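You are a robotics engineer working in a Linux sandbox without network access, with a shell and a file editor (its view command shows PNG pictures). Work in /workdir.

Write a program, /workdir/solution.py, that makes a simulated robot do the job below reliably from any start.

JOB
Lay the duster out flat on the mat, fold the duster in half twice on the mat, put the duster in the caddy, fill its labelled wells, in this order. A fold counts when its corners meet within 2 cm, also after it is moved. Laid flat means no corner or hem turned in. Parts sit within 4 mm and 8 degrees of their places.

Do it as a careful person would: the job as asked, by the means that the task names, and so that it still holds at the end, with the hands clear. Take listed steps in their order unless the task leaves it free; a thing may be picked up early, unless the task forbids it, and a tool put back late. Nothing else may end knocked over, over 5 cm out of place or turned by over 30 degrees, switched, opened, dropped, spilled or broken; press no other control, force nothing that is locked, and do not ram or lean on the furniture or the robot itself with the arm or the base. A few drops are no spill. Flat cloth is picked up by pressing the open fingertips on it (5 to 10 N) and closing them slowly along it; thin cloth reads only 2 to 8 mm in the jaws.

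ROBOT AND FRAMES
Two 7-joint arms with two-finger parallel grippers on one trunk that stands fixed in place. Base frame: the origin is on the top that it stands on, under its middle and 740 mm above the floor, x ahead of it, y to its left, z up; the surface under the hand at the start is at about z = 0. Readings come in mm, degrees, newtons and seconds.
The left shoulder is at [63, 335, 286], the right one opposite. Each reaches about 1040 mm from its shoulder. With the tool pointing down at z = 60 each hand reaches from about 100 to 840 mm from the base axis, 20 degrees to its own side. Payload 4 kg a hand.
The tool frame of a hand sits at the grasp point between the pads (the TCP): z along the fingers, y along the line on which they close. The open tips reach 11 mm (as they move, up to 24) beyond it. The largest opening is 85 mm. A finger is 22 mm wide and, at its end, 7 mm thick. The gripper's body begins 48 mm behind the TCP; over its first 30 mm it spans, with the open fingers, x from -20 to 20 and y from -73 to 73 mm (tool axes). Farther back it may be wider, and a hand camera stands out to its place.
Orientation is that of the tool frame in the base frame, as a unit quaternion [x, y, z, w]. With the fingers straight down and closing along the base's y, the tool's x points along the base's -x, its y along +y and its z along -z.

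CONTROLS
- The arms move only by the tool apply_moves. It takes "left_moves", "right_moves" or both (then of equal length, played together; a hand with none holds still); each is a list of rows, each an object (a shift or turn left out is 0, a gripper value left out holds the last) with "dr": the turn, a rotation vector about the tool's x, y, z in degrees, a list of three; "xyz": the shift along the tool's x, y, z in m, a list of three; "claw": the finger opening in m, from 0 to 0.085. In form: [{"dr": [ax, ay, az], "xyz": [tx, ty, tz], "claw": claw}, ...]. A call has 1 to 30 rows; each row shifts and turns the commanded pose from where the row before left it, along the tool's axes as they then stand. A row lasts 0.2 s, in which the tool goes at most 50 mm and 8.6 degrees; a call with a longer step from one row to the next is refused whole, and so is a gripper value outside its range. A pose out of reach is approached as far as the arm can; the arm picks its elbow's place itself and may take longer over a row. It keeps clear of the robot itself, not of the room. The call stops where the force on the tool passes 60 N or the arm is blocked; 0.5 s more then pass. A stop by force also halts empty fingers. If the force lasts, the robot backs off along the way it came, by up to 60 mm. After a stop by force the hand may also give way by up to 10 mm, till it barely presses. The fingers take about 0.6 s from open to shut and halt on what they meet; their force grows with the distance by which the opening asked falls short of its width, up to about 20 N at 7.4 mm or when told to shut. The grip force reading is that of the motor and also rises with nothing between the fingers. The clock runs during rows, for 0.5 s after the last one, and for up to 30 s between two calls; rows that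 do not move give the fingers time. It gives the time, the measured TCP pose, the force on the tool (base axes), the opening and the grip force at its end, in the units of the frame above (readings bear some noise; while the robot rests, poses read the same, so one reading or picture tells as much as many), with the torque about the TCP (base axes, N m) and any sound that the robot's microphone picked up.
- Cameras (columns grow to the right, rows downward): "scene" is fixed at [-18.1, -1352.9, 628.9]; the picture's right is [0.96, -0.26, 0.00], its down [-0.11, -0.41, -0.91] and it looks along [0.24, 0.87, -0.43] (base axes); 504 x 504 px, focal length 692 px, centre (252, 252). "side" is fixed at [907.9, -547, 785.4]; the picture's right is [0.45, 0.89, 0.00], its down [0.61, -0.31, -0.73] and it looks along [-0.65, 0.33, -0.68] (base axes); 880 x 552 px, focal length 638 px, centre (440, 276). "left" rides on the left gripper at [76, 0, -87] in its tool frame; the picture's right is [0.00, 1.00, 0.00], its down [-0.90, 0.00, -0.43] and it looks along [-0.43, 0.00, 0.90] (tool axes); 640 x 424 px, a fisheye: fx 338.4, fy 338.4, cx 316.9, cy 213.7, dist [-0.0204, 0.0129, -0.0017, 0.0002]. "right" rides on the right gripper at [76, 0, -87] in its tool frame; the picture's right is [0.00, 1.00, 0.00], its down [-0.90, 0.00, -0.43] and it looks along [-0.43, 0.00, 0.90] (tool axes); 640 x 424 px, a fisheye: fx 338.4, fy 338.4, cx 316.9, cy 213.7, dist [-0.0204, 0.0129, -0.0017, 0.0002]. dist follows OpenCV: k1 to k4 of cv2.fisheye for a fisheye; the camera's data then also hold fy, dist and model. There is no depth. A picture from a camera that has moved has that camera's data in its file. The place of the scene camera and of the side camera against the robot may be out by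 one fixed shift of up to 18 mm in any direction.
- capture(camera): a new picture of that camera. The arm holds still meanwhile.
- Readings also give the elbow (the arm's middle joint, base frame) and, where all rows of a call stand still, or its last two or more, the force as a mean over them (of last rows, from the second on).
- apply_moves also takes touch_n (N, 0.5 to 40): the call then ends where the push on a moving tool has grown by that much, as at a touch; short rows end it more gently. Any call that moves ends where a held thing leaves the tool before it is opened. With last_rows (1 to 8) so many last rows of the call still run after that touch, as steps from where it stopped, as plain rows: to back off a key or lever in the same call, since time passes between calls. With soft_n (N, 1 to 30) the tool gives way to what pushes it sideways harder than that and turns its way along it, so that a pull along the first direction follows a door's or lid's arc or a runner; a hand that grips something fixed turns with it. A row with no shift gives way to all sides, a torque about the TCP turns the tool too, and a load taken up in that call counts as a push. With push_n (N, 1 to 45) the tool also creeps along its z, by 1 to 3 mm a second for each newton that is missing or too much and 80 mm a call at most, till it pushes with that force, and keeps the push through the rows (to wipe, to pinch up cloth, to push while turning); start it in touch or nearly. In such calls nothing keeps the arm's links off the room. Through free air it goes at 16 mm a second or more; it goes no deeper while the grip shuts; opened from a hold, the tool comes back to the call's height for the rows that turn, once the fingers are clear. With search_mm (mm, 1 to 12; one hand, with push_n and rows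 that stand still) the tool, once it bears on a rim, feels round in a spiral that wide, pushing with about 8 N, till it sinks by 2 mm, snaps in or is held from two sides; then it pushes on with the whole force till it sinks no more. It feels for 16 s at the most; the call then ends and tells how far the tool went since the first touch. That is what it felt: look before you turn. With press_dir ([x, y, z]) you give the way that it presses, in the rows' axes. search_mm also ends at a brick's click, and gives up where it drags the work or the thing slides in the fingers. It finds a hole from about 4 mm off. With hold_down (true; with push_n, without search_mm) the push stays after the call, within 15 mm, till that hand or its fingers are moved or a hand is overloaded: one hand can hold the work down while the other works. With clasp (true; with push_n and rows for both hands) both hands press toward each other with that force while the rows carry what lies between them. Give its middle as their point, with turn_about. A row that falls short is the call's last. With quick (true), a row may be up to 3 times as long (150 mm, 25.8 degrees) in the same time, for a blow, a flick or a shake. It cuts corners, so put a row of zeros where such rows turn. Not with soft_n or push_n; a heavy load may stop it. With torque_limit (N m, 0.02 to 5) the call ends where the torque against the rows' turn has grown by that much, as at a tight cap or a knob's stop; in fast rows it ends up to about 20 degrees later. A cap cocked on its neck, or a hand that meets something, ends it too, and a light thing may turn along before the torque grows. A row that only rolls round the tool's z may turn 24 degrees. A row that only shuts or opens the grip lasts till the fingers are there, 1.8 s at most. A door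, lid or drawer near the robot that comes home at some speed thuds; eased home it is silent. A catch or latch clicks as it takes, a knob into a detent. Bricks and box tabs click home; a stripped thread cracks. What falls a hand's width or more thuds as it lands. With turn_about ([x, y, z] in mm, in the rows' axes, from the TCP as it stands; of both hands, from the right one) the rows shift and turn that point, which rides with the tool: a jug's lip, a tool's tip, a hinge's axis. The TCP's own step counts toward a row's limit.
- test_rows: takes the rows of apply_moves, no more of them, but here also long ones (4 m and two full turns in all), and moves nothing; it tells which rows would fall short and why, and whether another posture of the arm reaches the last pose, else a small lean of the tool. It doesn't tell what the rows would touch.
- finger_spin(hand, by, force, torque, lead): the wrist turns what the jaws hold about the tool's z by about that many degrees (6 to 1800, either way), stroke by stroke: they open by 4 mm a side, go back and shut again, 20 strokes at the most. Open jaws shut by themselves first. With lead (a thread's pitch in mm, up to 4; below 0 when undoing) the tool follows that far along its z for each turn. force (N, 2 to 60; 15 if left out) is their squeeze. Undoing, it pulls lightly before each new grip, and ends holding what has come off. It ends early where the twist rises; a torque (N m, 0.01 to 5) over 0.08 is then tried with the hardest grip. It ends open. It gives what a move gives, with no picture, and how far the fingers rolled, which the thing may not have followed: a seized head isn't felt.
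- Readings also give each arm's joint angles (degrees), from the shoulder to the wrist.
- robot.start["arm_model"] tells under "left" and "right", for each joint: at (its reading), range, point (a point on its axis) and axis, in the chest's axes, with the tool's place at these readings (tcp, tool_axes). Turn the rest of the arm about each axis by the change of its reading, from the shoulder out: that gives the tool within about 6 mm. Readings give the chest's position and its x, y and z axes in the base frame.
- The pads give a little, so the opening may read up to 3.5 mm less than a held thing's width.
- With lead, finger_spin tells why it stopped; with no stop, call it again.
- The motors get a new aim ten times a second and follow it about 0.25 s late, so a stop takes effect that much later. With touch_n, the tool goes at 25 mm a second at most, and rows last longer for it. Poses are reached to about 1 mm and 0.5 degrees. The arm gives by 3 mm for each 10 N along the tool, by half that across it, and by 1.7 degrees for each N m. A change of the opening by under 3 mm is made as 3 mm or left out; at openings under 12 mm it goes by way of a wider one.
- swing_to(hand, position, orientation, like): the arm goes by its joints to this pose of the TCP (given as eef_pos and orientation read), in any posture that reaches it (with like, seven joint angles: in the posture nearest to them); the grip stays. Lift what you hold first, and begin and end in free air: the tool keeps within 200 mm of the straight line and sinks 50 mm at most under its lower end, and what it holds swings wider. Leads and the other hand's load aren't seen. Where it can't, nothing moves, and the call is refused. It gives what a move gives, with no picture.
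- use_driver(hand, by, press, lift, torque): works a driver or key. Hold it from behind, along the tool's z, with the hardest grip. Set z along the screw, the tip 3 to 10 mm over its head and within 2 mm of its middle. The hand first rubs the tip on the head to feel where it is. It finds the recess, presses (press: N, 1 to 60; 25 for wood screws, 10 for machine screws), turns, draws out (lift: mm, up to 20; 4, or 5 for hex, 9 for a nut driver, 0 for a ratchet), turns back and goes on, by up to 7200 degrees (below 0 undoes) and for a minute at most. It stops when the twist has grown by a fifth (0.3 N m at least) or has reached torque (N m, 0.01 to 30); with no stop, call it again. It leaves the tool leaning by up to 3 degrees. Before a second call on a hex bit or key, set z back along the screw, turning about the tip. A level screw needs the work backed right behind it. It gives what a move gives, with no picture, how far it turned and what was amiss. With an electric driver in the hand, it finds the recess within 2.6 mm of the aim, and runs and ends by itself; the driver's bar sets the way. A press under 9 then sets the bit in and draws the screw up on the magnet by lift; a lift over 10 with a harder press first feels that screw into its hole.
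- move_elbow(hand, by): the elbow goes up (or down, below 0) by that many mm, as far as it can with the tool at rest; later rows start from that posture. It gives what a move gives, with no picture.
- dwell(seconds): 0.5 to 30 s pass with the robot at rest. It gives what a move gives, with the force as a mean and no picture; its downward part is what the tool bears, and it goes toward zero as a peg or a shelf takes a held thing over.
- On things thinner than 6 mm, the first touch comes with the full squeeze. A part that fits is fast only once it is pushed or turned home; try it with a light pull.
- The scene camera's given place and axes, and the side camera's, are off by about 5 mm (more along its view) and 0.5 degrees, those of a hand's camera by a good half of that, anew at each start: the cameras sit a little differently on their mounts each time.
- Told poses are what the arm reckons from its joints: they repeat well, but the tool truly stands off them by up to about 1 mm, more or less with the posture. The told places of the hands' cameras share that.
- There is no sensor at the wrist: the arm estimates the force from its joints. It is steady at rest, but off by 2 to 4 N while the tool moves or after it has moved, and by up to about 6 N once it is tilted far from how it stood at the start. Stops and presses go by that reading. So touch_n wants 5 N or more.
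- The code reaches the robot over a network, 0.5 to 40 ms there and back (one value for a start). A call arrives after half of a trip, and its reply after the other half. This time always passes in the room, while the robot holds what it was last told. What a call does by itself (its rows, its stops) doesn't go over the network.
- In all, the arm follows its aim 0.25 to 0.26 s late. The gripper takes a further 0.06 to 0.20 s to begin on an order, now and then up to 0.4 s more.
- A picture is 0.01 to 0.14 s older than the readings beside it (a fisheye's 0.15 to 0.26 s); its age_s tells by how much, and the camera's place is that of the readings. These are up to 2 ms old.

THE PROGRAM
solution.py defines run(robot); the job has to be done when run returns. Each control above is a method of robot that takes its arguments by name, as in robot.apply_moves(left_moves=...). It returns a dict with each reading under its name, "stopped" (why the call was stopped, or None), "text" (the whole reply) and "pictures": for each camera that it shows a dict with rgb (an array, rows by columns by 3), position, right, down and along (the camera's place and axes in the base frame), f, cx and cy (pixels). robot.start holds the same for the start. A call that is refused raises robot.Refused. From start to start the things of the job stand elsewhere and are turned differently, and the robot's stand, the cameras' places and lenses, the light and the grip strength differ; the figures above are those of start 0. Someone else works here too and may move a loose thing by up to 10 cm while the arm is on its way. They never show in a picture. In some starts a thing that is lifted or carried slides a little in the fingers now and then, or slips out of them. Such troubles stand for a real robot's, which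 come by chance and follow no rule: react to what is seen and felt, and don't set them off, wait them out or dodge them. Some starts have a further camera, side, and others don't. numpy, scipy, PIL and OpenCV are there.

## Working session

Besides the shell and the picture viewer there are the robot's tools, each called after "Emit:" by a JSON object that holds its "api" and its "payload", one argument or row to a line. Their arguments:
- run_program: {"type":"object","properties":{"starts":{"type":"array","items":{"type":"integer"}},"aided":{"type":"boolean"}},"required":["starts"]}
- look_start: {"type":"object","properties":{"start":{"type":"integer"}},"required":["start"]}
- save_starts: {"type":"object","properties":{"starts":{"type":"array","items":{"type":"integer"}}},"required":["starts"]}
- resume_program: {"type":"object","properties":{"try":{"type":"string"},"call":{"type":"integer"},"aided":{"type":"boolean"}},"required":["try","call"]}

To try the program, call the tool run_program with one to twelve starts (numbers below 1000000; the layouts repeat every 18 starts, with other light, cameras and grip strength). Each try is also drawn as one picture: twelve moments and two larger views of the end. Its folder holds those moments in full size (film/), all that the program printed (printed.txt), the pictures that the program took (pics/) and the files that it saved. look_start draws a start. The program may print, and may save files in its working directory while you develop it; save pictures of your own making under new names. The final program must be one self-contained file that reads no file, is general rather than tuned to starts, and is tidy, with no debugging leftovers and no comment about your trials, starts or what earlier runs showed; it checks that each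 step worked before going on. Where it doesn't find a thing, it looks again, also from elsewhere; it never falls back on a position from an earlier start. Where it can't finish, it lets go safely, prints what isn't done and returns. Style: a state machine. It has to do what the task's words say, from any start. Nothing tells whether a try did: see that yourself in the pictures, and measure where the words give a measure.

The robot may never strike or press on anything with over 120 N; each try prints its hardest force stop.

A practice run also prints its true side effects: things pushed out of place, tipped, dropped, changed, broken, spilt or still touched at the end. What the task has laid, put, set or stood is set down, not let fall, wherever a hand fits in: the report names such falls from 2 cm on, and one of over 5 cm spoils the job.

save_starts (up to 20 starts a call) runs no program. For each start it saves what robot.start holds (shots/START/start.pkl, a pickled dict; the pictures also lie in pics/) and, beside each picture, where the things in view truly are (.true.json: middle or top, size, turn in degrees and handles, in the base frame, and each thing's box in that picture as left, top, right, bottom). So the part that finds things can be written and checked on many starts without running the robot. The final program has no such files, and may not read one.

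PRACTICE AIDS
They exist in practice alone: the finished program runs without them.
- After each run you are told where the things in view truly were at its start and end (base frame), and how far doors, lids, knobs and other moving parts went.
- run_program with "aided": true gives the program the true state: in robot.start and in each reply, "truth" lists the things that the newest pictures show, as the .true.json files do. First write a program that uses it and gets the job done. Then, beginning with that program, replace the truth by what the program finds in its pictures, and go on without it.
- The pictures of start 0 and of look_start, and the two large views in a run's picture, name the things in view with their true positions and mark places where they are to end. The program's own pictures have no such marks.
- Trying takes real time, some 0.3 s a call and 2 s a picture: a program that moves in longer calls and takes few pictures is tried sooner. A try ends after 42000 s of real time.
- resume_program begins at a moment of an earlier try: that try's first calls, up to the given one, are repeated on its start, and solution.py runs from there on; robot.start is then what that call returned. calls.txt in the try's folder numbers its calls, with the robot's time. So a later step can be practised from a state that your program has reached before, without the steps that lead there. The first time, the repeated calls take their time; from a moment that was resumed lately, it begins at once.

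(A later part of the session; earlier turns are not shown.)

```bash
cd /workdir; cat > summ.py <<'E'
import json,glob,pickle,sys
import numpy as np
for s in map(int,sys.argv[1:]):
    d=pickle.load(open(f'shots/{s}/start.pkl','rb'))
    th={}
    for f in glob.glob(f'shots/{s}/pics/*.true.json'):
        for t in json.load(open(f))['things']:
            th[t['name']+('_top' if 'top' in t else '')]=t
    print('==',s,list(d['pictures']),'L',d['left_eef_pos'],d['left_orientation'],'R',d['right_eef_pos'],d['right_orientation'],'chest',d['chest position'], 'bases',d['arm_model']['left']['point'][0],d['arm_model']['right']['point'][0])
    for c in ('scene','side'):
        if c in d['pictures']: p=d['pictures'][c]; print('  ',c,p['position'],p['along'],p['f'],p['rgb'].shape)
    oth=[]
    for n,t in th.items():
        if 'socket' in n or 'adaptor' in n: oth.append(n); continue
        print('  ',n,{k:v for k,v in t.items() if k not in('name','box','corners','foot_top_z')})
    print('  ',oth)
E
python3 summ.py $(seq 0 17)
```

```text
== 0 ['scene', 'right', 'left', 'side'] L [543.2, -6.2, 289.9] [0.0, 1.0, 0.0, 0.0] R [468.8, -579.8, 261.8] [0.0, 1.0, 0.0, 0.001] chest [-0.1, -0.2, 285.9] bases [60.0, 330.0, -128.3] [60.0, -330.0, -128.3]
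   scene [  -18.1 -1352.9   628.9] [ 0.2397  0.8727 -0.4253] 692.4 (504, 504, 3)
   side [ 907.9 -547.   785.4] [-0.6515  0.3277 -0.6842] 638.5 (552, 880, 3)
   duster {'centre': [408.0, -481.0, 17.0], 'top_z': 55.0, 'own_corners': [[263.0, -501.0, 12.0], [415.0, -634.0, 5.0], [525.0, -516.0, 5.0], [384.0, -338.0, 5.0]], 'lies_open': 0.34}
   mat_top {'top': [110.0, -103.0, 2.0], 'size': [464.0, 464.0], 'yaw': 45.0}
   caddy_top {'top': [406.0, -480.0, 4.0], 'size': [224.0, 224.0], 'yaw': 48.0}
   caddy {'centre': [432.0, -451.0, 13.0], 'size': [232.0, 310.0, 26.0], 'yaw': -42.0, 'tilt': 0}
   tool oil dropper {'centre': [211.0, -404.0, 54.0], 'size': [35.0, 35.0, 108.0], 'yaw': 60.0, 'tilt': 0}
   polish tin {'centre': [324.0, -250.0, 24.0], 'size': [52.0, 52.0, 46.0], 'yaw': -98.0, 'tilt': 3}
   grease stick {'centre': [433.0, -179.0, 40.0], 'size': [30.0, 30.0, 80.0], 'yaw': -55.0, 'tilt': 0}
   round brush {'centre': [311.0, -349.0, 53.0], 'size': [26.0, 26.0, 106.0], 'yaw': -49.0, 'tilt': 0}
   ['deep twenty-four socket', 'spark plug socket', 'short thirty-two socket', 'tall socket extension', 'deep eighteen socket', 'drive adaptor', 'deep twenty-seven socket', 'short twenty-four socket']
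== 1 ['scene', 'right', 'left', 'side'] L [543.1, -12.7, 284.4] [0.0, 1.0, -0.001, 0.0] R [436.1, -450.0, 244.6] [0.0, 1.0, 0.0, 0.0] chest [0.0, 0.0, 285.9] bases [60.0, 330.0, -128.3] [60.0, -330.0, -128.3]
   scene [-347.  -793.4  544.4] [ 0.6644  0.5924 -0.4556] 421.0 (504, 504, 3)
   side [  186.1 -1102.1  1090.1] [ 0.0467  0.6508 -0.7578] 701.1 (552, 880, 3)
   duster {'centre': [382.0, -490.0, 17.0], 'top_z': 55.0, 'own_corners': [[236.0, -496.0, 12.0], [374.0, -643.0, 5.0], [495.0, -536.0, 5.0], [372.0, -345.0, 5.0]], 'lies_open': 0.35}
   mat_top {'top': [110.0, -103.0, 2.0], 'size': [464.0, 464.0], 'yaw': 45.0}
   caddy_top {'top': [380.0, -489.0, 4.0], 'size': [224.0, 224.0], 'yaw': 42.0}
   caddy {'centre': [409.0, -463.0, 13.0], 'size': [232.0, 310.0, 26.0], 'yaw': -48.0, 'tilt': 0}
   tool oil dropper {'centre': [330.0, -268.0, 54.0], 'size': [35.0, 35.0, 108.0], 'yaw': 175.0, 'tilt': 0}
   polish tin {'centre': [479.0, -222.0, 23.0], 'size': [52.0, 52.0, 46.0], 'yaw': -167.0, 'tilt': 0}
   grease stick {'centre': [225.0, -404.0, 40.0], 'size': [30.0, 30.0, 80.0], 'yaw': 19.0, 'tilt': 0}
   round brush {'centre': [272.0, -333.0, 53.0], 'size': [26.0, 26.0, 106.0], 'yaw': -34.0, 'tilt': 0}
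   ['spark plug socket', 'deep twenty-four socket', 'drive adaptor', 'short thirty-two socket', 'tall socket extension', 'deep twenty-seven socket', 'short twenty-four socket', 'deep eighteen socket']
== 2 ['scene', 'right', 'left', 'side'] L [375.9, -11.3, 270.1] [0.002, 1.0, 0.0, 0.001] R [489.8, -571.1, 250.4] [0.0, 1.0, 0.0, 0.0] chest [-0.0, 0.1, 285.8] bases [60.0, 330.0, -128.3] [60.0, -330.0, -128.3]
   scene [  101.1 -1129.1   415.5] [ 0.2315  0.9011 -0.3667] 571.5 (504, 504, 3)
   side [-714.8 -814.3  835. ] [ 0.7327  0.426  -0.5308] 758.3 (552, 880, 3)
   duster {'centre': [370.0, -532.0, 17.0], 'top_z': 55.0, 'own_corners': [[224.0, -544.0, 12.0], [368.0, -685.0, 5.0], [484.0, -574.0, 5.0], [354.0, -388.0, 5.0]], 'lies_open': 0.35}
   mat_top {'top': [110.0, -103.0, 2.0], 'size': [464.0, 464.0], 'yaw': 45.0}
   caddy_top {'top': [368.0, -531.0, 4.0], 'size': [224.0, 224.0], 'yaw': 44.0}
   caddy {'centre': [395.0, -504.0, 13.0], 'size': [232.0, 310.0, 26.0], 'yaw': -46.0, 'tilt': 0}
   tool oil dropper {'centre': [241.0, -413.0, 54.0], 'size': [35.0, 35.0, 108.0], 'yaw': 10.0, 'tilt': 0}
   polish tin {'centre': [388.0, -253.0, 23.0], 'size': [52.0, 52.0, 46.0], 'yaw': 132.0, 'tilt': 0}
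   grease stick {'centre': [215.0, -357.0, 40.0], 'size': [30.0, 30.0, 80.0], 'yaw': 127.0, 'tilt': 0}
   round brush {'centre': [288.0, -325.0, 53.0], 'size': [26.0, 26.0, 106.0], 'yaw': -67.0, 'tilt': 0}
   ['deep twenty-four socket', 'spark plug socket', 'short thirty-two socket', 'tall socket extension', 'drive adaptor', 'deep twenty-seven socket', 'deep eighteen socket', 'short twenty-four socket']
== 3 ['scene', 'right', 'left', 'side'] L [373.5, -44.8, 275.8] [0.0, 1.0, 0.0, 0.0] R [422.4, -463.2, 281.6] [0.0, 1.0, 0.0, 0.0] chest [0.1, 0.0, 285.7] bases [60.0, 330.0, -128.3] [60.0, -330.0, -128.3]
   scene [  -11.5 -1104.9   549.8] [ 0.3309  0.814  -0.4774] 509.0 (504, 504, 3)
   side [-274.9 -983.2 1135.3] [ 0.4111  0.5306 -0.7413] 758.3 (552, 880, 3)
   duster {'centre': [456.0, -515.0, 17.0], 'top_z': 55.0, 'own_corners': [[326.0, -582.0, 12.0], [513.0, -657.0, 5.0], [578.0, -510.0, 5.0], [387.0, -387.0, 5.0]], 'lies_open': 0.35}
   mat_top {'top': [110.0, -103.0, 2.0], 'size': [464.0, 464.0], 'yaw': 45.0}
   caddy_top {'top': [454.0, -515.0, 4.0], 'size': [224.0, 224.0], 'yaw': 67.0}
   caddy {'centre': [469.0, -479.0, 13.0], 'size': [232.0, 310.0, 26.0], 'yaw': -23.0, 'tilt': 0}
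   tool oil dropper {'centre': [194.0, -448.0, 54.0], 'size': [35.0, 35.0, 108.0], 'yaw': -1.0, 'tilt': 0}
   polish tin {'centre': [360.0, -206.0, 24.0], 'size': [52.0, 52.0, 46.0], 'yaw': 28.0, 'tilt': 3}
   grease stick {'centre': [229.0, -393.0, 40.0], 'size': [30.0, 30.0, 80.0], 'yaw': -55.0, 'tilt': 0}
   round brush {'centre': [353.0, -292.0, 53.0], 'size': [26.0, 26.0, 106.0], 'yaw': -21.0, 'tilt': 0}
   ['spark plug socket', 'deep twenty-four socket', 'drive adaptor', 'short thirty-two socket', 'tall socket extension', 'deep twenty-seven socket', 'deep eighteen socket']
== 4 ['scene', 'right', 'left', 'side'] L [451.3, -87.3, 250.4] [0.0, 1.0, 0.0, 0.0] R [444.2, -561.5, 302.0] [0.0, 1.0, 0.001, 0.0] chest [-0.1, 0.0, 285.9] bases [60.0, 330.0, -128.3] [60.0, -330.0, -128.3]
   scene [-491.4 -783.3  456. ] [ 0.7844  0.5238 -0.3322] 401.4 (504, 504, 3)
   side [1014.3 -577.9  665. ] [-0.7909  0.241  -0.5624] 758.3 (552, 880, 3)
   duster {'centre': [393.0, -526.0, 17.0], 'top_z': 55.0, 'own_corners': [[247.0, -512.0, 12.0], [364.0, -676.0, 5.0], [498.0, -587.0, 5.0], [402.0, -381.0, 5.0]], 'lies_open': 0.34}
   mat_top {'top': [110.0, -103.0, 2.0], 'size': [464.0, 464.0], 'yaw': 45.0}
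   caddy_top {'top': [391.0, -525.0, 4.0], 'size': [224.0, 224.0], 'yaw': 34.0}
   caddy {'centre': [423.0, -503.0, 13.0], 'size': [232.0, 310.0, 26.0], 'yaw': -56.0, 'tilt': 0}
   tool oil dropper {'centre': [174.0, -436.0, 54.0], 'size': [35.0, 35.0, 108.0], 'yaw': -32.0, 'tilt': 0}
   polish tin {'centre': [396.0, -254.0, 23.0], 'size': [52.0, 52.0, 46.0], 'yaw': 71.0, 'tilt': 0}
   grease stick {'centre': [266.0, -404.0, 40.0], 'size': [30.0, 30.0, 80.0], 'yaw': 110.0, 'tilt': 0}
   round brush {'centre': [287.0, -322.0, 53.0], 'size': [26.0, 26.0, 106.0], 'yaw': -50.0, 'tilt': 0}
   ['deep twenty-four socket', 'spark plug socket', 'short thirty-two socket', 'tall socket extension', 'deep eighteen socket', 'drive adaptor', 'deep twenty-seven socket', 'short twenty-four socket']
== 5 ['scene', 'right', 'left', 'side'] L [539.6, -63.2, 331.6] [0.0, 1.0, 0.0, 0.0] R [437.2, -551.6, 282.9] [0.0, 1.0, 0.0, 0.0] chest [-0.0, 0.1, 286.0] bases [60.0, 330.0, -128.3] [60.0, -330.0, -128.3]
   scene [ 980.6 -752.5  369.8] [-0.7809  0.5395 -0.3149] 477.6 (504, 504, 3)
   side [ -485.1 -1277.8  1200.3] [ 0.4523  0.6326 -0.6287] 758.3 (552, 880, 3)
   duster {'centre': [466.0, -448.0, 17.0], 'top_z': 55.0, 'own_corners': [[320.0, -467.0, 12.0], [471.0, -601.0, 5.0], [582.0, -484.0, 5.0], [443.0, -305.0, 5.0]], 'lies_open': 0.35}
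   mat_top {'top': [110.0, -103.0, 2.0], 'size': [464.0, 464.0], 'yaw': 45.0}
   caddy_top {'top': [463.0, -447.0, 4.0], 'size': [224.0, 224.0], 'yaw': 47.0}
   caddy {'centre': [490.0, -419.0, 13.0], 'size': [232.0, 310.0, 26.0], 'yaw': -43.0, 'tilt': 0}
   tool oil dropper {'centre': [228.0, -455.0, 54.0], 'size': [35.0, 35.0, 108.0], 'yaw': -172.0, 'tilt': 0}
   polish tin {'centre': [323.0, -252.0, 24.0], 'size': [52.0, 52.0, 46.0], 'yaw': -44.0, 'tilt': 3}
   grease stick {'centre': [263.0, -380.0, 40.0], 'size': [30.0, 30.0, 80.0], 'yaw': 171.0, 'tilt': 0}
   round brush {'centre': [295.0, -304.0, 53.0], 'size': [26.0, 26.0, 106.0], 'yaw': -50.0, 'tilt': 0}
   ['deep twenty-four socket', 'spark plug socket', 'short thirty-two socket', 'tall socket extension', 'drive adaptor', 'deep eighteen socket', 'deep twenty-seven socket', 'short twenty-four socket']
== 6 ['scene', 'right', 'left', 'side'] L [375.9, -4.0, 273.2] [0.001, 1.0, 0.0, 0.0] R [431.6, -628.9, 259.1] [0.0, 1.0, 0.0, 0.0] chest [-0.1, -0.0, 285.8] bases [60.0, 330.0, -128.3] [60.0, -330.0, -128.3]
   scene [ -198.4 -1329.7   698.3] [ 0.3589  0.8113 -0.4615] 692.4 (504, 504, 3)
   side [ 885.3 -627.7 1241.6] [-0.4891  0.2702 -0.8293] 758.3 (552, 880, 3)
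   duster {'centre': [397.0, -514.0, 17.0], 'top_z': 55.0, 'own_corners': [[255.0, -551.0, 12.0], [421.0, -664.0, 5.0], [517.0, -535.0, 5.0], [356.0, -374.0, 5.0]], 'lies_open': 0.35}
   mat_top {'top': [110.0, -103.0, 2.0], 'size': [464.0, 464.0], 'yaw': 45.0}
   caddy_top {'top': [394.0, -513.0, 4.0], 'size': [224.0, 224.0], 'yaw': 54.0}
   caddy {'centre': [417.0, -481.0, 13.0], 'size': [232.0, 310.0, 26.0], 'yaw': -36.0, 'tilt': 0}
   tool oil dropper {'centre': [256.0, -383.0, 54.0], 'size': [35.0, 35.0, 108.0], 'yaw': 10.0, 'tilt': 0}
   polish tin {'centre': [415.0, -163.0, 24.0], 'size': [52.0, 52.0, 46.0], 'yaw': 163.0, 'tilt': 2}
   grease stick {'centre': [164.0, -302.0, 42.0], 'size': [30.0, 30.0, 80.0], 'yaw': 2.0, 'tilt': 0}
   round brush {'centre': [323.0, -303.0, 53.0], 'size': [26.0, 26.0, 106.0], 'yaw': -28.0, 'tilt': 0}
   ['deep twenty-four socket', 'short thirty-two socket', 'tall socket extension', 'spark plug socket', 'deep eighteen socket', 'deep twenty-seven socket', 'drive adaptor', 'short twenty-four socket']
== 7 ['scene', 'right', 'left', 'side'] L [376.5, -7.2, 250.2] [0.0, 1.0, 0.0, 0.0] R [369.5, -506.4, 344.9] [0.0, 1.0, 0.0, 0.0] chest [0.0, -0.0, 285.9] bases [60.0, 330.0, -128.3] [60.0, -330.0, -128.3]
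   scene [  -47.1 -1407.1   593.7] [ 0.2484  0.8929 -0.3754] 692.4 (504, 504, 3)
   side [ 723.  -684.   846.4] [-0.464   0.4331 -0.7727] 504.5 (552, 880, 3)
   duster {'centre': [437.0, -494.0, 17.0], 'top_z': 55.0, 'own_corners': [[291.0, -505.0, 12.0], [434.0, -647.0, 5.0], [551.0, -537.0, 5.0], [423.0, -349.0, 5.0]], 'lies_open': 0.35}
   mat_top {'top': [110.0, -103.0, 2.0], 'size': [464.0, 464.0], 'yaw': 45.0}
   caddy_top {'top': [435.0, -493.0, 4.0], 'size': [224.0, 224.0], 'yaw': 44.0}
   caddy {'centre': [463.0, -466.0, 13.0], 'size': [232.0, 310.0, 26.0], 'yaw': -46.0, 'tilt': 0}
   tool oil dropper {'centre': [218.0, -432.0, 54.0], 'size': [35.0, 35.0, 108.0], 'yaw': 139.0, 'tilt': 0}
   polish tin {'centre': [372.0, -196.0, 24.0], 'size': [52.0, 52.0, 46.0], 'yaw': -146.0, 'tilt': 3}
   grease stick {'centre': [393.0, -261.0, 40.0], 'size': [30.0, 30.0, 80.0], 'yaw': 37.0, 'tilt': 0}
   round brush {'centre': [272.0, -324.0, 53.0], 'size': [26.0, 26.0, 106.0], 'yaw': -59.0, 'tilt': 0}
   ['deep twenty-four socket', 'spark plug socket', 'short thirty-two socket']
== 8 ['scene', 'right', 'left', 'side'] L [451.5, -84.3, 342.9] [0.001, 1.0, 0.0, 0.0] R [423.5, -622.0, 288.1] [0.0, 1.0, 0.0, 0.0] chest [-0.1, -0.0, 285.8] bases [60.0, 330.0, -128.3] [60.0, -330.0, -128.3]
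   scene [-783.4 -877.1  617. ] [ 0.7939  0.4896 -0.3606] 570.3 (504, 504, 3)
   side [  106.6 -1282.3   895.8] [ 0.119   0.7739 -0.622 ] 758.3 (552, 880, 3)
   duster {'centre': [383.0, -504.0, 17.0], 'top_z': 55.0, 'own_corners': [[239.0, -530.0, 12.0], [396.0, -656.0, 5.0], [501.0, -534.0, 5.0], [354.0, -361.0, 5.0]], 'lies_open': 0.35}
   mat_top {'top': [110.0, -103.0, 2.0], 'size': [464.0, 464.0], 'yaw': 45.0}
   caddy_top {'top': [381.0, -503.0, 4.0], 'size': [224.0, 224.0], 'yaw': 50.0}
   caddy {'centre': [406.0, -473.0, 13.0], 'size': [232.0, 310.0, 26.0], 'yaw': -40.0, 'tilt': 0}
   tool oil dropper {'centre': [200.0, -438.0, 54.0], 'size': [35.0, 35.0, 108.0], 'yaw': -49.0, 'tilt': 0}
   polish tin {'centre': [222.0, -360.0, 23.0], 'size': [52.0, 52.0, 46.0], 'yaw': 78.0, 'tilt': 0}
   grease stick {'centre': [164.0, -401.0, 40.0], 'size': [30.0, 30.0, 80.0], 'yaw': -56.0, 'tilt': 0}
   round brush {'centre': [325.0, -264.0, 53.0], 'size': [26.0, 26.0, 106.0], 'yaw': -43.0, 'tilt': 0}
   ['deep twenty-four socket', 'short thirty-two socket', 'tall socket extension', 'spark plug socket', 'deep eighteen socket', 'deep twenty-seven socket', 'drive adaptor', 'short twenty-four socket']
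== 9 ['scene', 'right', 'left', 'side'] L [372.5, -54.5, 341.6] [-0.001, 1.0, 0.0, -0.001] R [407.2, -622.5, 255.3] [0.0, 1.0, 0.0, 0.0] chest [0.0, 0.0, 285.8] bases [60.0, 330.0, -128.3] [60.0, -330.0, -128.3]
   scene [  -66.8 -1041.    530.8] [ 0.3698  0.8089 -0.4571] 518.2 (504, 504, 3)
   side [ 843.4 -632.6  766.3] [-0.6092  0.3525 -0.7104] 637.5 (552, 880, 3)
   duster {'centre': [409.0, -511.0, 17.0], 'top_z': 55.0, 'own_corners': [[263.0, -524.0, 12.0], [407.0, -664.0, 5.0], [523.0, -552.0, 5.0], [393.0, -367.0, 5.0]], 'lies_open': 0.35}
   mat_top {'top': [110.0, -103.0, 2.0], 'size': [464.0, 464.0], 'yaw': 45.0}
   caddy_top {'top': [407.0, -510.0, 4.0], 'size': [224.0, 224.0], 'yaw': 45.0}
   caddy {'centre': [434.0, -483.0, 13.0], 'size': [232.0, 310.0, 26.0], 'yaw': -45.0, 'tilt': 0}
   tool oil dropper {'centre': [206.0, -420.0, 54.0], 'size': [35.0, 35.0, 108.0], 'yaw': -105.0, 'tilt': 0}
   polish tin {'centre': [362.0, -257.0, 23.0], 'size': [52.0, 52.0, 46.0], 'yaw': 96.0, 'tilt': 0}
   grease stick {'centre': [258.0, -356.0, 40.0], 'size': [30.0, 30.0, 80.0], 'yaw': -135.0, 'tilt': 0}
   round brush {'centre': [316.0, -374.0, 53.0], 'size': [26.0, 26.0, 106.0], 'yaw': -57.0, 'tilt': 0}
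   ['short thirty-two socket', 'deep twenty-four socket', 'spark plug socket', 'tall socket extension', 'deep eighteen socket', 'deep twenty-seven socket', 'drive adaptor', 'short twenty-four socket']
== 10 ['scene', 'right', 'left', 'side'] L [452.6, -79.6, 349.6] [0.0, 1.0, -0.001, 0.0] R [452.5, -492.7, 308.1] [0.0, 1.0, 0.0, 0.0] chest [0.1, -0.1, 285.8] bases [60.0, 330.0, -128.3] [60.0, -330.0, -128.3]
   scene [1291.6 -940.4  432.8] [-0.8208  0.5119 -0.2534] 692.4 (504, 504, 3)
   side [-337.6 -898.  1104. ] [ 0.4463  0.5059 -0.7382] 758.3 (552, 880, 3)
   duster {'centre': [475.0, -422.0, 17.0], 'top_z': 55.0, 'own_corners': [[329.0, -411.0, 12.0], [450.0, -572.0, 5.0], [582.0, -480.0, 5.0], [482.0, -276.0, 5.0]], 'lies_open': 0.34}
   mat_top {'top': [110.0, -103.0, 2.0], 'size': [464.0, 464.0], 'yaw': 45.0}
   caddy_top {'top': [473.0, -420.0, 4.0], 'size': [224.0, 224.0], 'yaw': 36.0}
   caddy {'centre': [505.0, -397.0, 13.0], 'size': [232.0, 310.0, 26.0], 'yaw': -54.0, 'tilt': 0}
   tool oil dropper {'centre': [239.0, -440.0, 54.0], 'size': [35.0, 35.0, 108.0], 'yaw': -92.0, 'tilt': 0}
   polish tin {'centre': [356.0, -237.0, 23.0], 'size': [52.0, 52.0, 46.0], 'yaw': -18.0, 'tilt': 0}
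   grease stick {'centre': [458.0, -188.0, 40.0], 'size': [30.0, 30.0, 80.0], 'yaw': -69.0, 'tilt': 0}
   round brush {'centre': [283.0, -364.0, 53.0], 'size': [26.0, 26.0, 106.0], 'yaw': -75.0, 'tilt': 0}
   ['spark plug socket', 'deep twenty-four socket', 'drive adaptor', 'short thirty-two socket', 'tall socket extension', 'deep twenty-seven socket', 'deep eighteen socket', 'short twenty-four socket']
== 11 ['scene', 'right', 'left', 'side'] L [376.1, -3.5, 273.4] [0.0, 1.0, 0.0, 0.0] R [421.6, -616.3, 278.2] [0.001, 1.0, 0.0, -0.001] chest [0.0, 0.0, 285.8] bases [60.0, 330.0, -128.3] [60.0, -330.0, -128.3]
   scene [ -135.3 -1418.6   462.4] [ 0.3269  0.9069 -0.2659] 692.4 (504, 504, 3)
   side [ 843.3 -683.2 1225.9] [-0.4431  0.328  -0.8343] 692.2 (552, 880, 3)
   duster {'centre': [464.0, -454.0, 17.0], 'top_z': 55.0, 'own_corners': [[320.0, -486.0, 12.0], [483.0, -606.0, 5.0], [583.0, -480.0, 5.0], [428.0, -313.0, 5.0]], 'lies_open': 0.35}
   mat_top {'top': [110.0, -103.0, 2.0], 'size': [464.0, 464.0], 'yaw': 45.0}
   caddy_top {'top': [461.0, -454.0, 4.0], 'size': [224.0, 224.0], 'yaw': 52.0}
   caddy {'centre': [485.0, -423.0, 13.0], 'size': [232.0, 310.0, 26.0], 'yaw': -38.0, 'tilt': 0}
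   tool oil dropper {'centre': [174.0, -433.0, 54.0], 'size': [35.0, 35.0, 108.0], 'yaw': -163.0, 'tilt': 0}
   polish tin {'centre': [370.0, -238.0, 23.0], 'size': [52.0, 52.0, 46.0], 'yaw': 126.0, 'tilt': 0}
   grease stick {'centre': [277.0, -375.0, 40.0], 'size': [30.0, 30.0, 80.0], 'yaw': 76.0, 'tilt': 0}
   round brush {'centre': [311.0, -289.0, 53.0], 'size': [26.0, 26.0, 106.0], 'yaw': -53.0, 'tilt': 0}
   ['deep twenty-four socket', 'short thirty-two socket', 'spark plug socket', 'tall socket extension', 'deep eighteen socket', 'deep twenty-seven socket', 'drive adaptor', 'short twenty-four socket']
== 12 ['scene', 'right', 'left', 'side'] L [375.0, -24.6, 253.7] [0.0, 1.0, 0.001, 0.0] R [465.3, -523.3, 249.3] [0.001, 1.0, 0.0, 0.0] chest [-0.1, -0.0, 285.7] bases [60.0, 330.0, -128.3] [60.0, -330.0, -128.3]
   scene [-439.  -762.5  537.8] [ 0.7308  0.5356 -0.4231] 440.9 (504, 504, 3)
   side [-340.5 -822.6 1162.5] [ 0.4394  0.4489 -0.7781] 758.3 (552, 880, 3)
   duster {'centre': [470.0, -455.0, 17.0], 'top_z': 55.0, 'own_corners': [[325.0, -478.0, 12.0], [479.0, -607.0, 5.0], [587.0, -488.0, 5.0], [444.0, -312.0, 5.0]], 'lies_open': 0.35}
   mat_top {'top': [110.0, -103.0, 2.0], 'size': [464.0, 464.0], 'yaw': 45.0}
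   caddy_top {'top': [468.0, -454.0, 4.0], 'size': [224.0, 224.0], 'yaw': 49.0}
   caddy {'centre': [493.0, -425.0, 13.0], 'size': [232.0, 310.0, 26.0], 'yaw': -41.0, 'tilt': 0}
   tool oil dropper {'centre': [431.0, -216.0, 54.0], 'size': [35.0, 35.0, 108.0], 'yaw': -153.0, 'tilt': 0}
   polish tin {'centre': [358.0, -268.0, 23.0], 'size': [52.0, 52.0, 46.0], 'yaw': -32.0, 'tilt': 0}
   grease stick {'centre': [248.0, -443.0, 40.0], 'size': [30.0, 30.0, 80.0], 'yaw': -13.0, 'tilt': 0}
   round brush {'centre': [284.0, -373.0, 53.0], 'size': [26.0, 26.0, 106.0], 'yaw': -13.0, 'tilt': 0}
   ['deep twenty-four socket', 'spark plug socket', 'short thirty-two socket', 'drive adaptor', 'tall socket extension', 'deep twenty-seven socket', 'deep eighteen socket', 'short twenty-four socket']
== 13 ['scene', 'right', 'left', 'side'] L [452.3, -80.2, 349.0] [0.001, 1.0, 0.0, 0.0] R [417.5, -624.8, 325.9] [0.001, 1.0, 0.001, -0.001] chest [0.0, 0.1, 285.8] bases [60.0, 330.0, -128.3] [60.0, -330.0, -128.3]
   scene [   76.8 -1133.9   313.9] [ 0.2492  0.9424 -0.223 ] 550.8 (504, 504, 3)
   side [ 797.4 -832.1  636.4] [-0.5307  0.598  -0.6006] 554.2 (552, 880, 3)
   duster {'centre': [440.0, -480.0, 17.0], 'top_z': 55.0, 'own_corners': [[293.0, -486.0, 12.0], [431.0, -633.0, 5.0], [552.0, -527.0, 5.0], [430.0, -335.0, 5.0]], 'lies_open': 0.35}
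   mat_top {'top': [110.0, -103.0, 2.0], 'size': [464.0, 464.0], 'yaw': 45.0}
   caddy_top {'top': [438.0, -479.0, 4.0], 'size': [224.0, 224.0], 'yaw': 42.0}
   caddy {'centre': [467.0, -453.0, 13.0], 'size': [232.0, 310.0, 26.0], 'yaw': -48.0, 'tilt': 0}
   tool oil dropper {'centre': [213.0, -437.0, 54.0], 'size': [35.0, 35.0, 108.0], 'yaw': 8.0, 'tilt': 0}
   polish tin {'centre': [357.0, -204.0, 24.0], 'size': [52.0, 52.0, 46.0], 'yaw': -16.0, 'tilt': 3}
   grease stick {'centre': [252.0, -367.0, 40.0], 'size': [30.0, 30.0, 80.0], 'yaw': -11.0, 'tilt': 0}
   round brush {'centre': [354.0, -317.0, 53.0], 'size': [26.0, 26.0, 106.0], 'yaw': -47.0, 'tilt': 0}
   ['deep twenty-four socket', 'short thirty-two socket', 'tall socket extension', 'spark plug socket', 'deep eighteen socket', 'deep twenty-seven socket', 'drive adaptor']
== 14 ['scene', 'right', 'left', 'side'] L [371.8, -57.4, 343.1] [0.003, 1.0, 0.0, 0.001] R [392.3, -535.0, 306.4] [0.0, 1.0, 0.001, -0.001] chest [-0.0, 0.1, 285.9] bases [60.0, 330.0, -128.3] [60.0, -330.0, -128.3]
   scene [ 4.0000e-01 -1.1345e+03  3.6620e+02] [ 0.3265  0.9015 -0.284 ] 520.0 (504, 504, 3)
   side [ 767.1 -524.5  918. ] [-0.5284  0.2473 -0.8122] 579.0 (552, 880, 3)
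   duster {'centre': [434.0, -515.0, 17.0], 'top_z': 55.0, 'own_corners': [[290.0, -540.0, 12.0], [447.0, -667.0, 5.0], [553.0, -546.0, 5.0], [405.0, -372.0, 5.0]], 'lies_open': 0.35}
   mat_top {'top': [110.0, -103.0, 2.0], 'size': [464.0, 464.0], 'yaw': 45.0}
   caddy_top {'top': [432.0, -514.0, 4.0], 'size': [224.0, 224.0], 'yaw': 50.0}
   caddy {'centre': [457.0, -484.0, 13.0], 'size': [232.0, 310.0, 26.0], 'yaw': -40.0, 'tilt': 0}
   tool oil dropper {'centre': [188.0, -400.0, 54.0], 'size': [35.0, 35.0, 108.0], 'yaw': 135.0, 'tilt': 0}
   polish tin {'centre': [336.0, -277.0, 23.0], 'size': [52.0, 52.0, 46.0], 'yaw': -133.0, 'tilt': 0}
   grease stick {'centre': [244.0, -361.0, 40.0], 'size': [30.0, 30.0, 80.0], 'yaw': 47.0, 'tilt': 0}
   round brush {'centre': [297.0, -336.0, 53.0], 'size': [26.0, 26.0, 106.0], 'yaw': -26.0, 'tilt': 0}
   ['deep twenty-four socket', 'short thirty-two socket', 'spark plug socket', 'tall socket extension', 'deep eighteen socket', 'drive adaptor', 'deep twenty-seven socket']
== 15 ['scene', 'right', 'left', 'side'] L [542.5, -29.1, 295.3] [0.001, 1.0, 0.0, -0.001] R [378.1, -539.0, 310.2] [0.0, 1.0, 0.0, 0.0] chest [0.0, 0.1, 285.8] bases [60.0, 330.0, -128.3] [60.0, -330.0, -128.3]
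   scene [-438.1 -725.2  563.7] [ 0.7371  0.4962 -0.4588] 399.8 (504, 504, 3)
   side [-257.9 -912.5 1152.9] [ 0.3932  0.5114 -0.7641] 758.3 (552, 880, 3)
   duster {'centre': [387.0, -528.0, 17.0], 'top_z': 55.0, 'own_corners': [[241.0, -531.0, 12.0], [377.0, -680.0, 5.0], [499.0, -575.0, 5.0], [379.0, -382.0, 5.0]], 'lies_open': 0.34}
   mat_top {'top': [110.0, -103.0, 2.0], 'size': [464.0, 464.0], 'yaw': 45.0}
   caddy_top {'top': [385.0, -526.0, 4.0], 'size': [224.0, 224.0], 'yaw': 41.0}
   caddy {'centre': [414.0, -501.0, 13.0], 'size': [232.0, 310.0, 26.0], 'yaw': -49.0, 'tilt': 0}
   tool oil dropper {'centre': [220.0, -458.0, 54.0], 'size': [35.0, 35.0, 108.0], 'yaw': -64.0, 'tilt': 0}
   polish tin {'centre': [426.0, -239.0, 23.0], 'size': [52.0, 52.0, 46.0], 'yaw': 106.0, 'tilt': 0}
   grease stick {'centre': [262.0, -380.0, 40.0], 'size': [30.0, 30.0, 80.0], 'yaw': -72.0, 'tilt': 0}
   round brush {'centre': [301.0, -332.0, 53.0], 'size': [26.0, 26.0, 106.0], 'yaw': -40.0, 'tilt': 0}
   ['deep twenty-four socket', 'short thirty-two socket', 'spark plug socket', 'tall socket extension', 'deep eighteen socket', 'drive adaptor', 'deep twenty-seven socket']
== 16 ['scene', 'right', 'left', 'side'] L [374.6, -33.8, 254.9] [0.0, 1.0, 0.0, 0.0] R [397.1, -506.6, 334.9] [-0.002, 1.0, 0.0, -0.001] chest [0.0, -0.1, 285.6] bases [60.0, 330.0, -128.3] [60.0, -330.0, -128.3]
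   scene [  147.8 -1490.6   506.5] [ 0.1075  0.9469 -0.3031] 692.4 (504, 504, 3)
   side [ 819.5 -602.3  836.3] [-0.578   0.3188 -0.7512] 560.9 (552, 880, 3)
   duster {'centre': [471.0, -451.0, 17.0], 'top_z': 55.0, 'own_corners': [[329.0, -489.0, 12.0], [496.0, -602.0, 5.0], [591.0, -472.0, 5.0], [430.0, -312.0, 5.0]], 'lies_open': 0.35}
   mat_top {'top': [110.0, -103.0, 2.0], 'size': [464.0, 464.0], 'yaw': 45.0}
   caddy_top {'top': [469.0, -450.0, 4.0], 'size': [224.0, 224.0], 'yaw': 55.0}
   caddy {'centre': [491.0, -419.0, 13.0], 'size': [232.0, 310.0, 26.0], 'yaw': -35.0, 'tilt': 0}
   tool oil dropper {'centre': [200.0, -504.0, 54.0], 'size': [35.0, 35.0, 108.0], 'yaw': -159.0, 'tilt': 0}
   polish tin {'centre': [381.0, -212.0, 23.0], 'size': [52.0, 52.0, 46.0], 'yaw': 88.0, 'tilt': 0}
   grease stick {'centre': [316.0, -273.0, 40.0], 'size': [30.0, 30.0, 80.0], 'yaw': 41.0, 'tilt': 0}
   round brush {'centre': [230.0, -375.0, 53.0], 'size': [26.0, 26.0, 106.0], 'yaw': -62.0, 'tilt': 0}
   ['deep twenty-four socket', 'spark plug socket', 'short thirty-two socket', 'tall socket extension', 'drive adaptor']
== 17 ['scene', 'right', 'left', 'side'] L [369.5, -72.5, 337.9] [-0.001, 1.0, 0.0, -0.001] R [400.9, -453.3, 319.6] [0.001, 1.0, -0.002, 0.0] chest [-0.2, -0.1, 285.8] bases [60.0, 330.0, -128.3] [60.0, -330.0, -128.3]
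   scene [-385.5 -887.9  492.4] [ 0.6904  0.6211 -0.3709] 414.1 (504, 504, 3)
   side [  112.1 -1434.8  1396.6] [ 0.0758  0.6554 -0.7515] 758.3 (552, 880, 3)
   duster {'centre': [392.0, -500.0, 17.0], 'top_z': 55.0, 'own_corners': [[250.0, -464.0, 12.0], [342.0, -644.0, 5.0], [488.0, -575.0, 5.0], [424.0, -357.0, 5.0]], 'lies_open': 0.35}
   mat_top {'top': [110.0, -103.0, 2.0], 'size': [464.0, 464.0], 'yaw': 45.0}
   caddy_top {'top': [391.0, -498.0, 4.0], 'size': [224.0, 224.0], 'yaw': 26.0}
   caddy {'centre': [426.0, -481.0, 13.0], 'size': [232.0, 310.0, 26.0], 'yaw': -64.0, 'tilt': 0}
   tool oil dropper {'centre': [174.0, -446.0, 54.0], 'size': [35.0, 35.0, 108.0], 'yaw': -126.0, 'tilt': 0}
   polish tin {'centre': [429.0, -174.0, 23.0], 'size': [52.0, 52.0, 46.0], 'yaw': 28.0, 'tilt': 0}
   grease stick {'centre': [225.0, -372.0, 40.0], 'size': [30.0, 30.0, 80.0], 'yaw': 145.0, 'tilt': 0}
   round brush {'centre': [353.0, -272.0, 53.0], 'size': [26.0, 26.0, 106.0], 'yaw': -18.0, 'tilt': 0}
   ['spark plug socket', 'deep twenty-four socket', 'short thirty-two socket', 'drive adaptor']
```

```bash
cd /workdir; mkdir -p v; cat > mont.py <<'E'
import sys,cv2,numpy as np
def mont(files,out,cols,w=None,label=True):
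    ims=[cv2.imread(f) if isinstance(f,str) else f for f in files]
    if w: ims=[cv2.resize(i,(w,int(i.shape[0]*w/i.shape[1])),interpolation=cv2.INTER_AREA) for i in ims]
    H=max(i.shape[0] for i in ims);W=max(i.shape[1] for i in ims)
    rows=(len(ims)+cols-1)//cols
    M=np.zeros((rows*H,cols*W,3),np.uint8)
    for k,i in enumerate(ims):
        r,c=divmod(k,cols); M[r*H:r*H+i.shape[0],c*W:c*W+i.shape[1]]=i
        if label and isinstance(files[k],str): cv2.putText(M,files[k][-34:],(c*W+3,r*H+14),0,0.45,(0,255,255),1)
    cv2.imwrite(out,M)
if __name__=='__main__':
    mont(sys.argv[4:],sys.argv[1],int(sys.argv[2]),int(sys.argv[3]))
E
python3 mont.py v/a.png 3 600 shots/{1,2,3,4,5,6,7,8,9}/pics/000_side.png
python3 mont.py v/b.png 3 600 shots/{1,2,3,4,5,6,7,8,9}/pics/000_right.png
```

```text
(no output)
```

View /workdir/v/a.png

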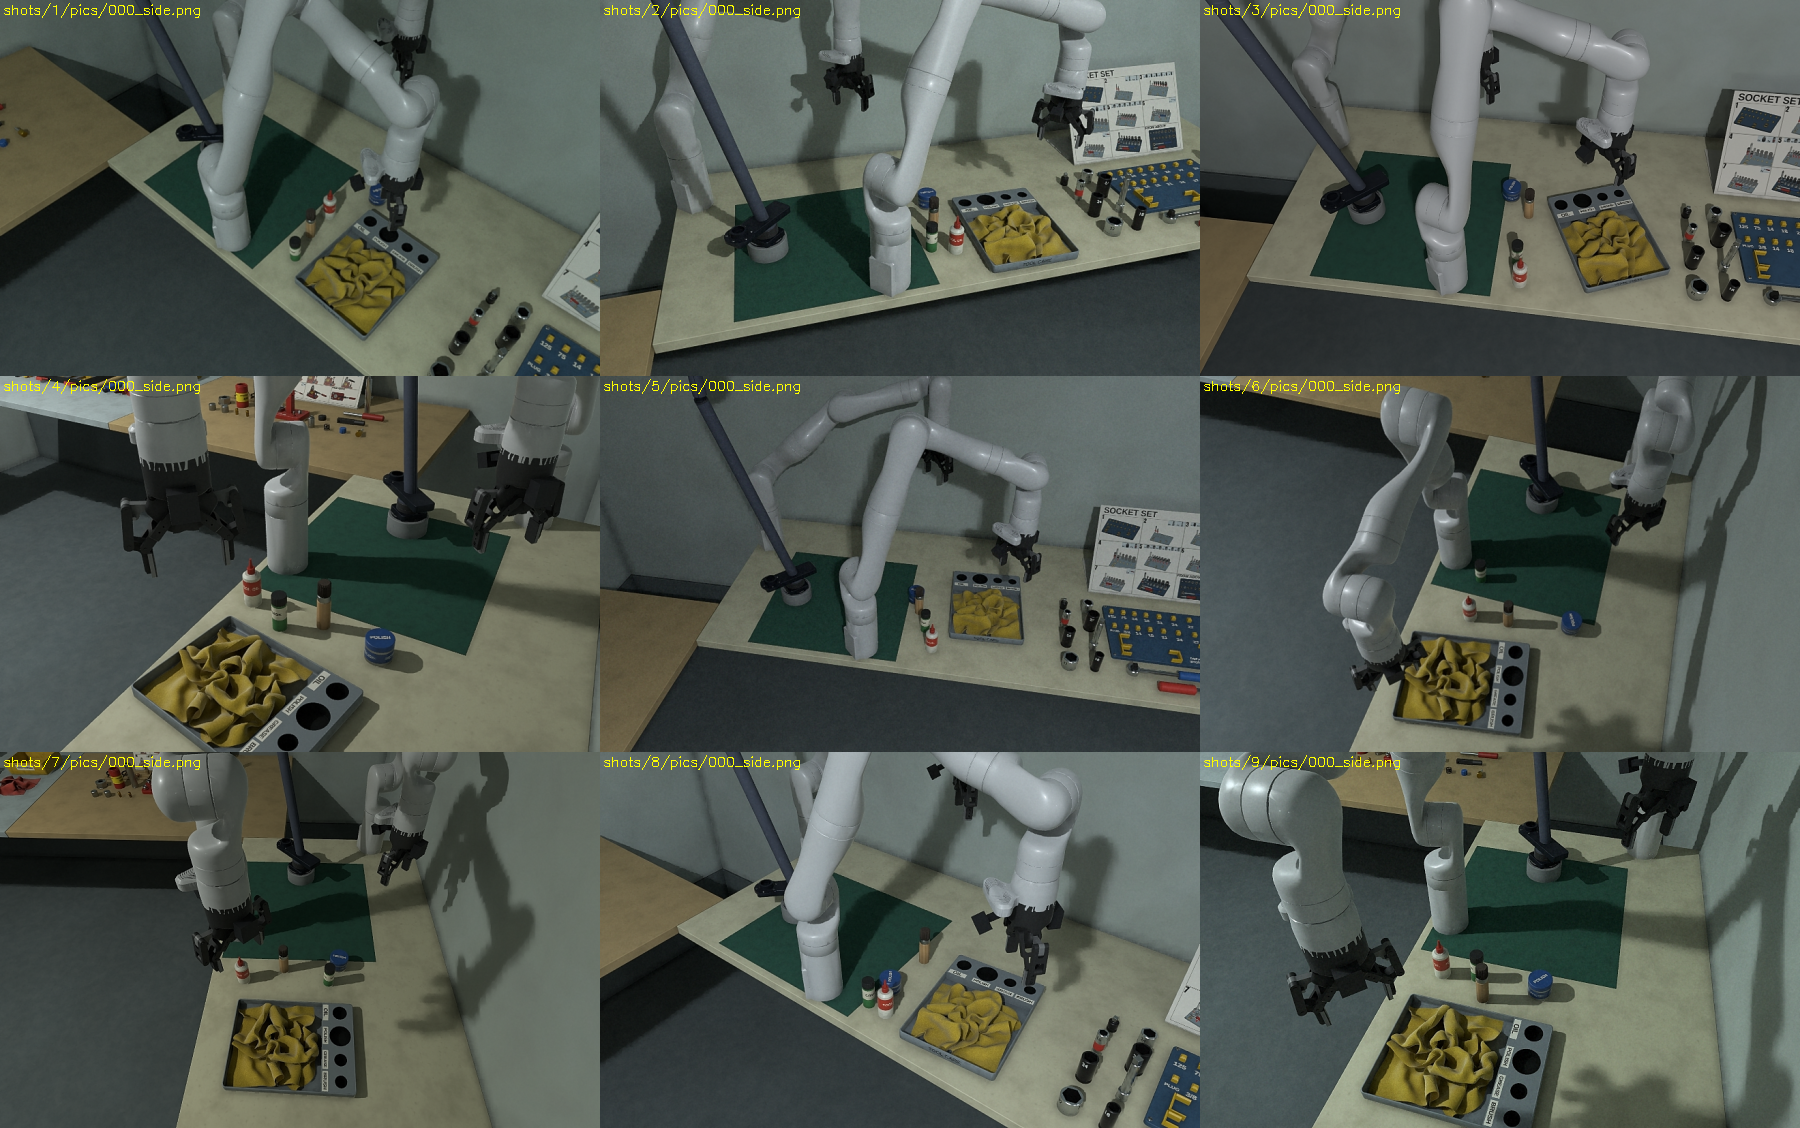

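View /workdir/v/b.png

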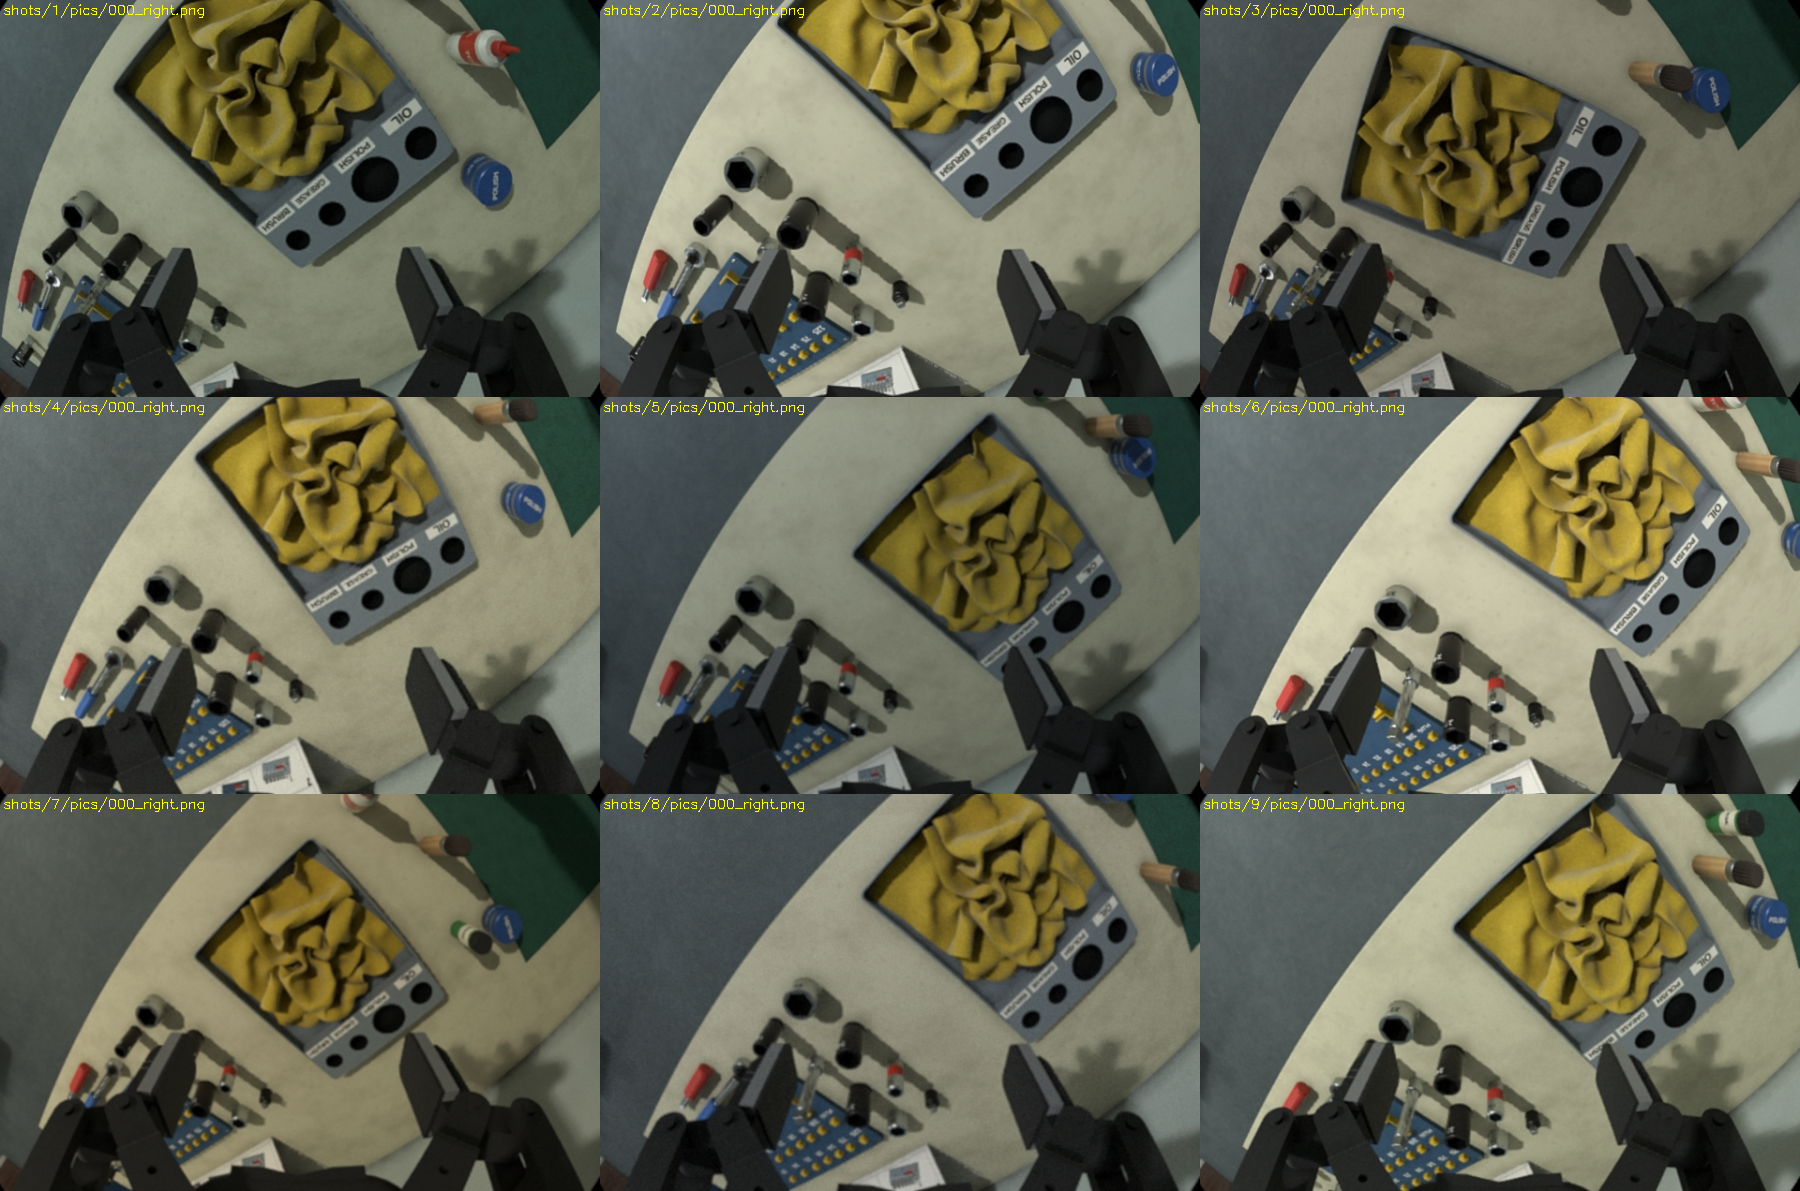

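```bash
cd /workdir; python3 - <<'E'
import cv2
a=cv2.imread('shots/4/pics/000_side.png'); cv2.imwrite('v/a.png',cv2.resize(a,None,fx=2,fy=2,interpolation=cv2.INTER_CUBIC))
a=cv2.imread('shots/3/pics/000_right.png'); cv2.imwrite('v/b.png',cv2.resize(a[:330,100:640],None,fx=3,fy=3,interpolation=cv2.INTER_CUBIC))
E
python3 mont.py v/c.png 4 450 shots/{1,2,3,4,5,8,10,12,13,15,16,17}/pics/000_scene.png
```

```text
(no output)
```

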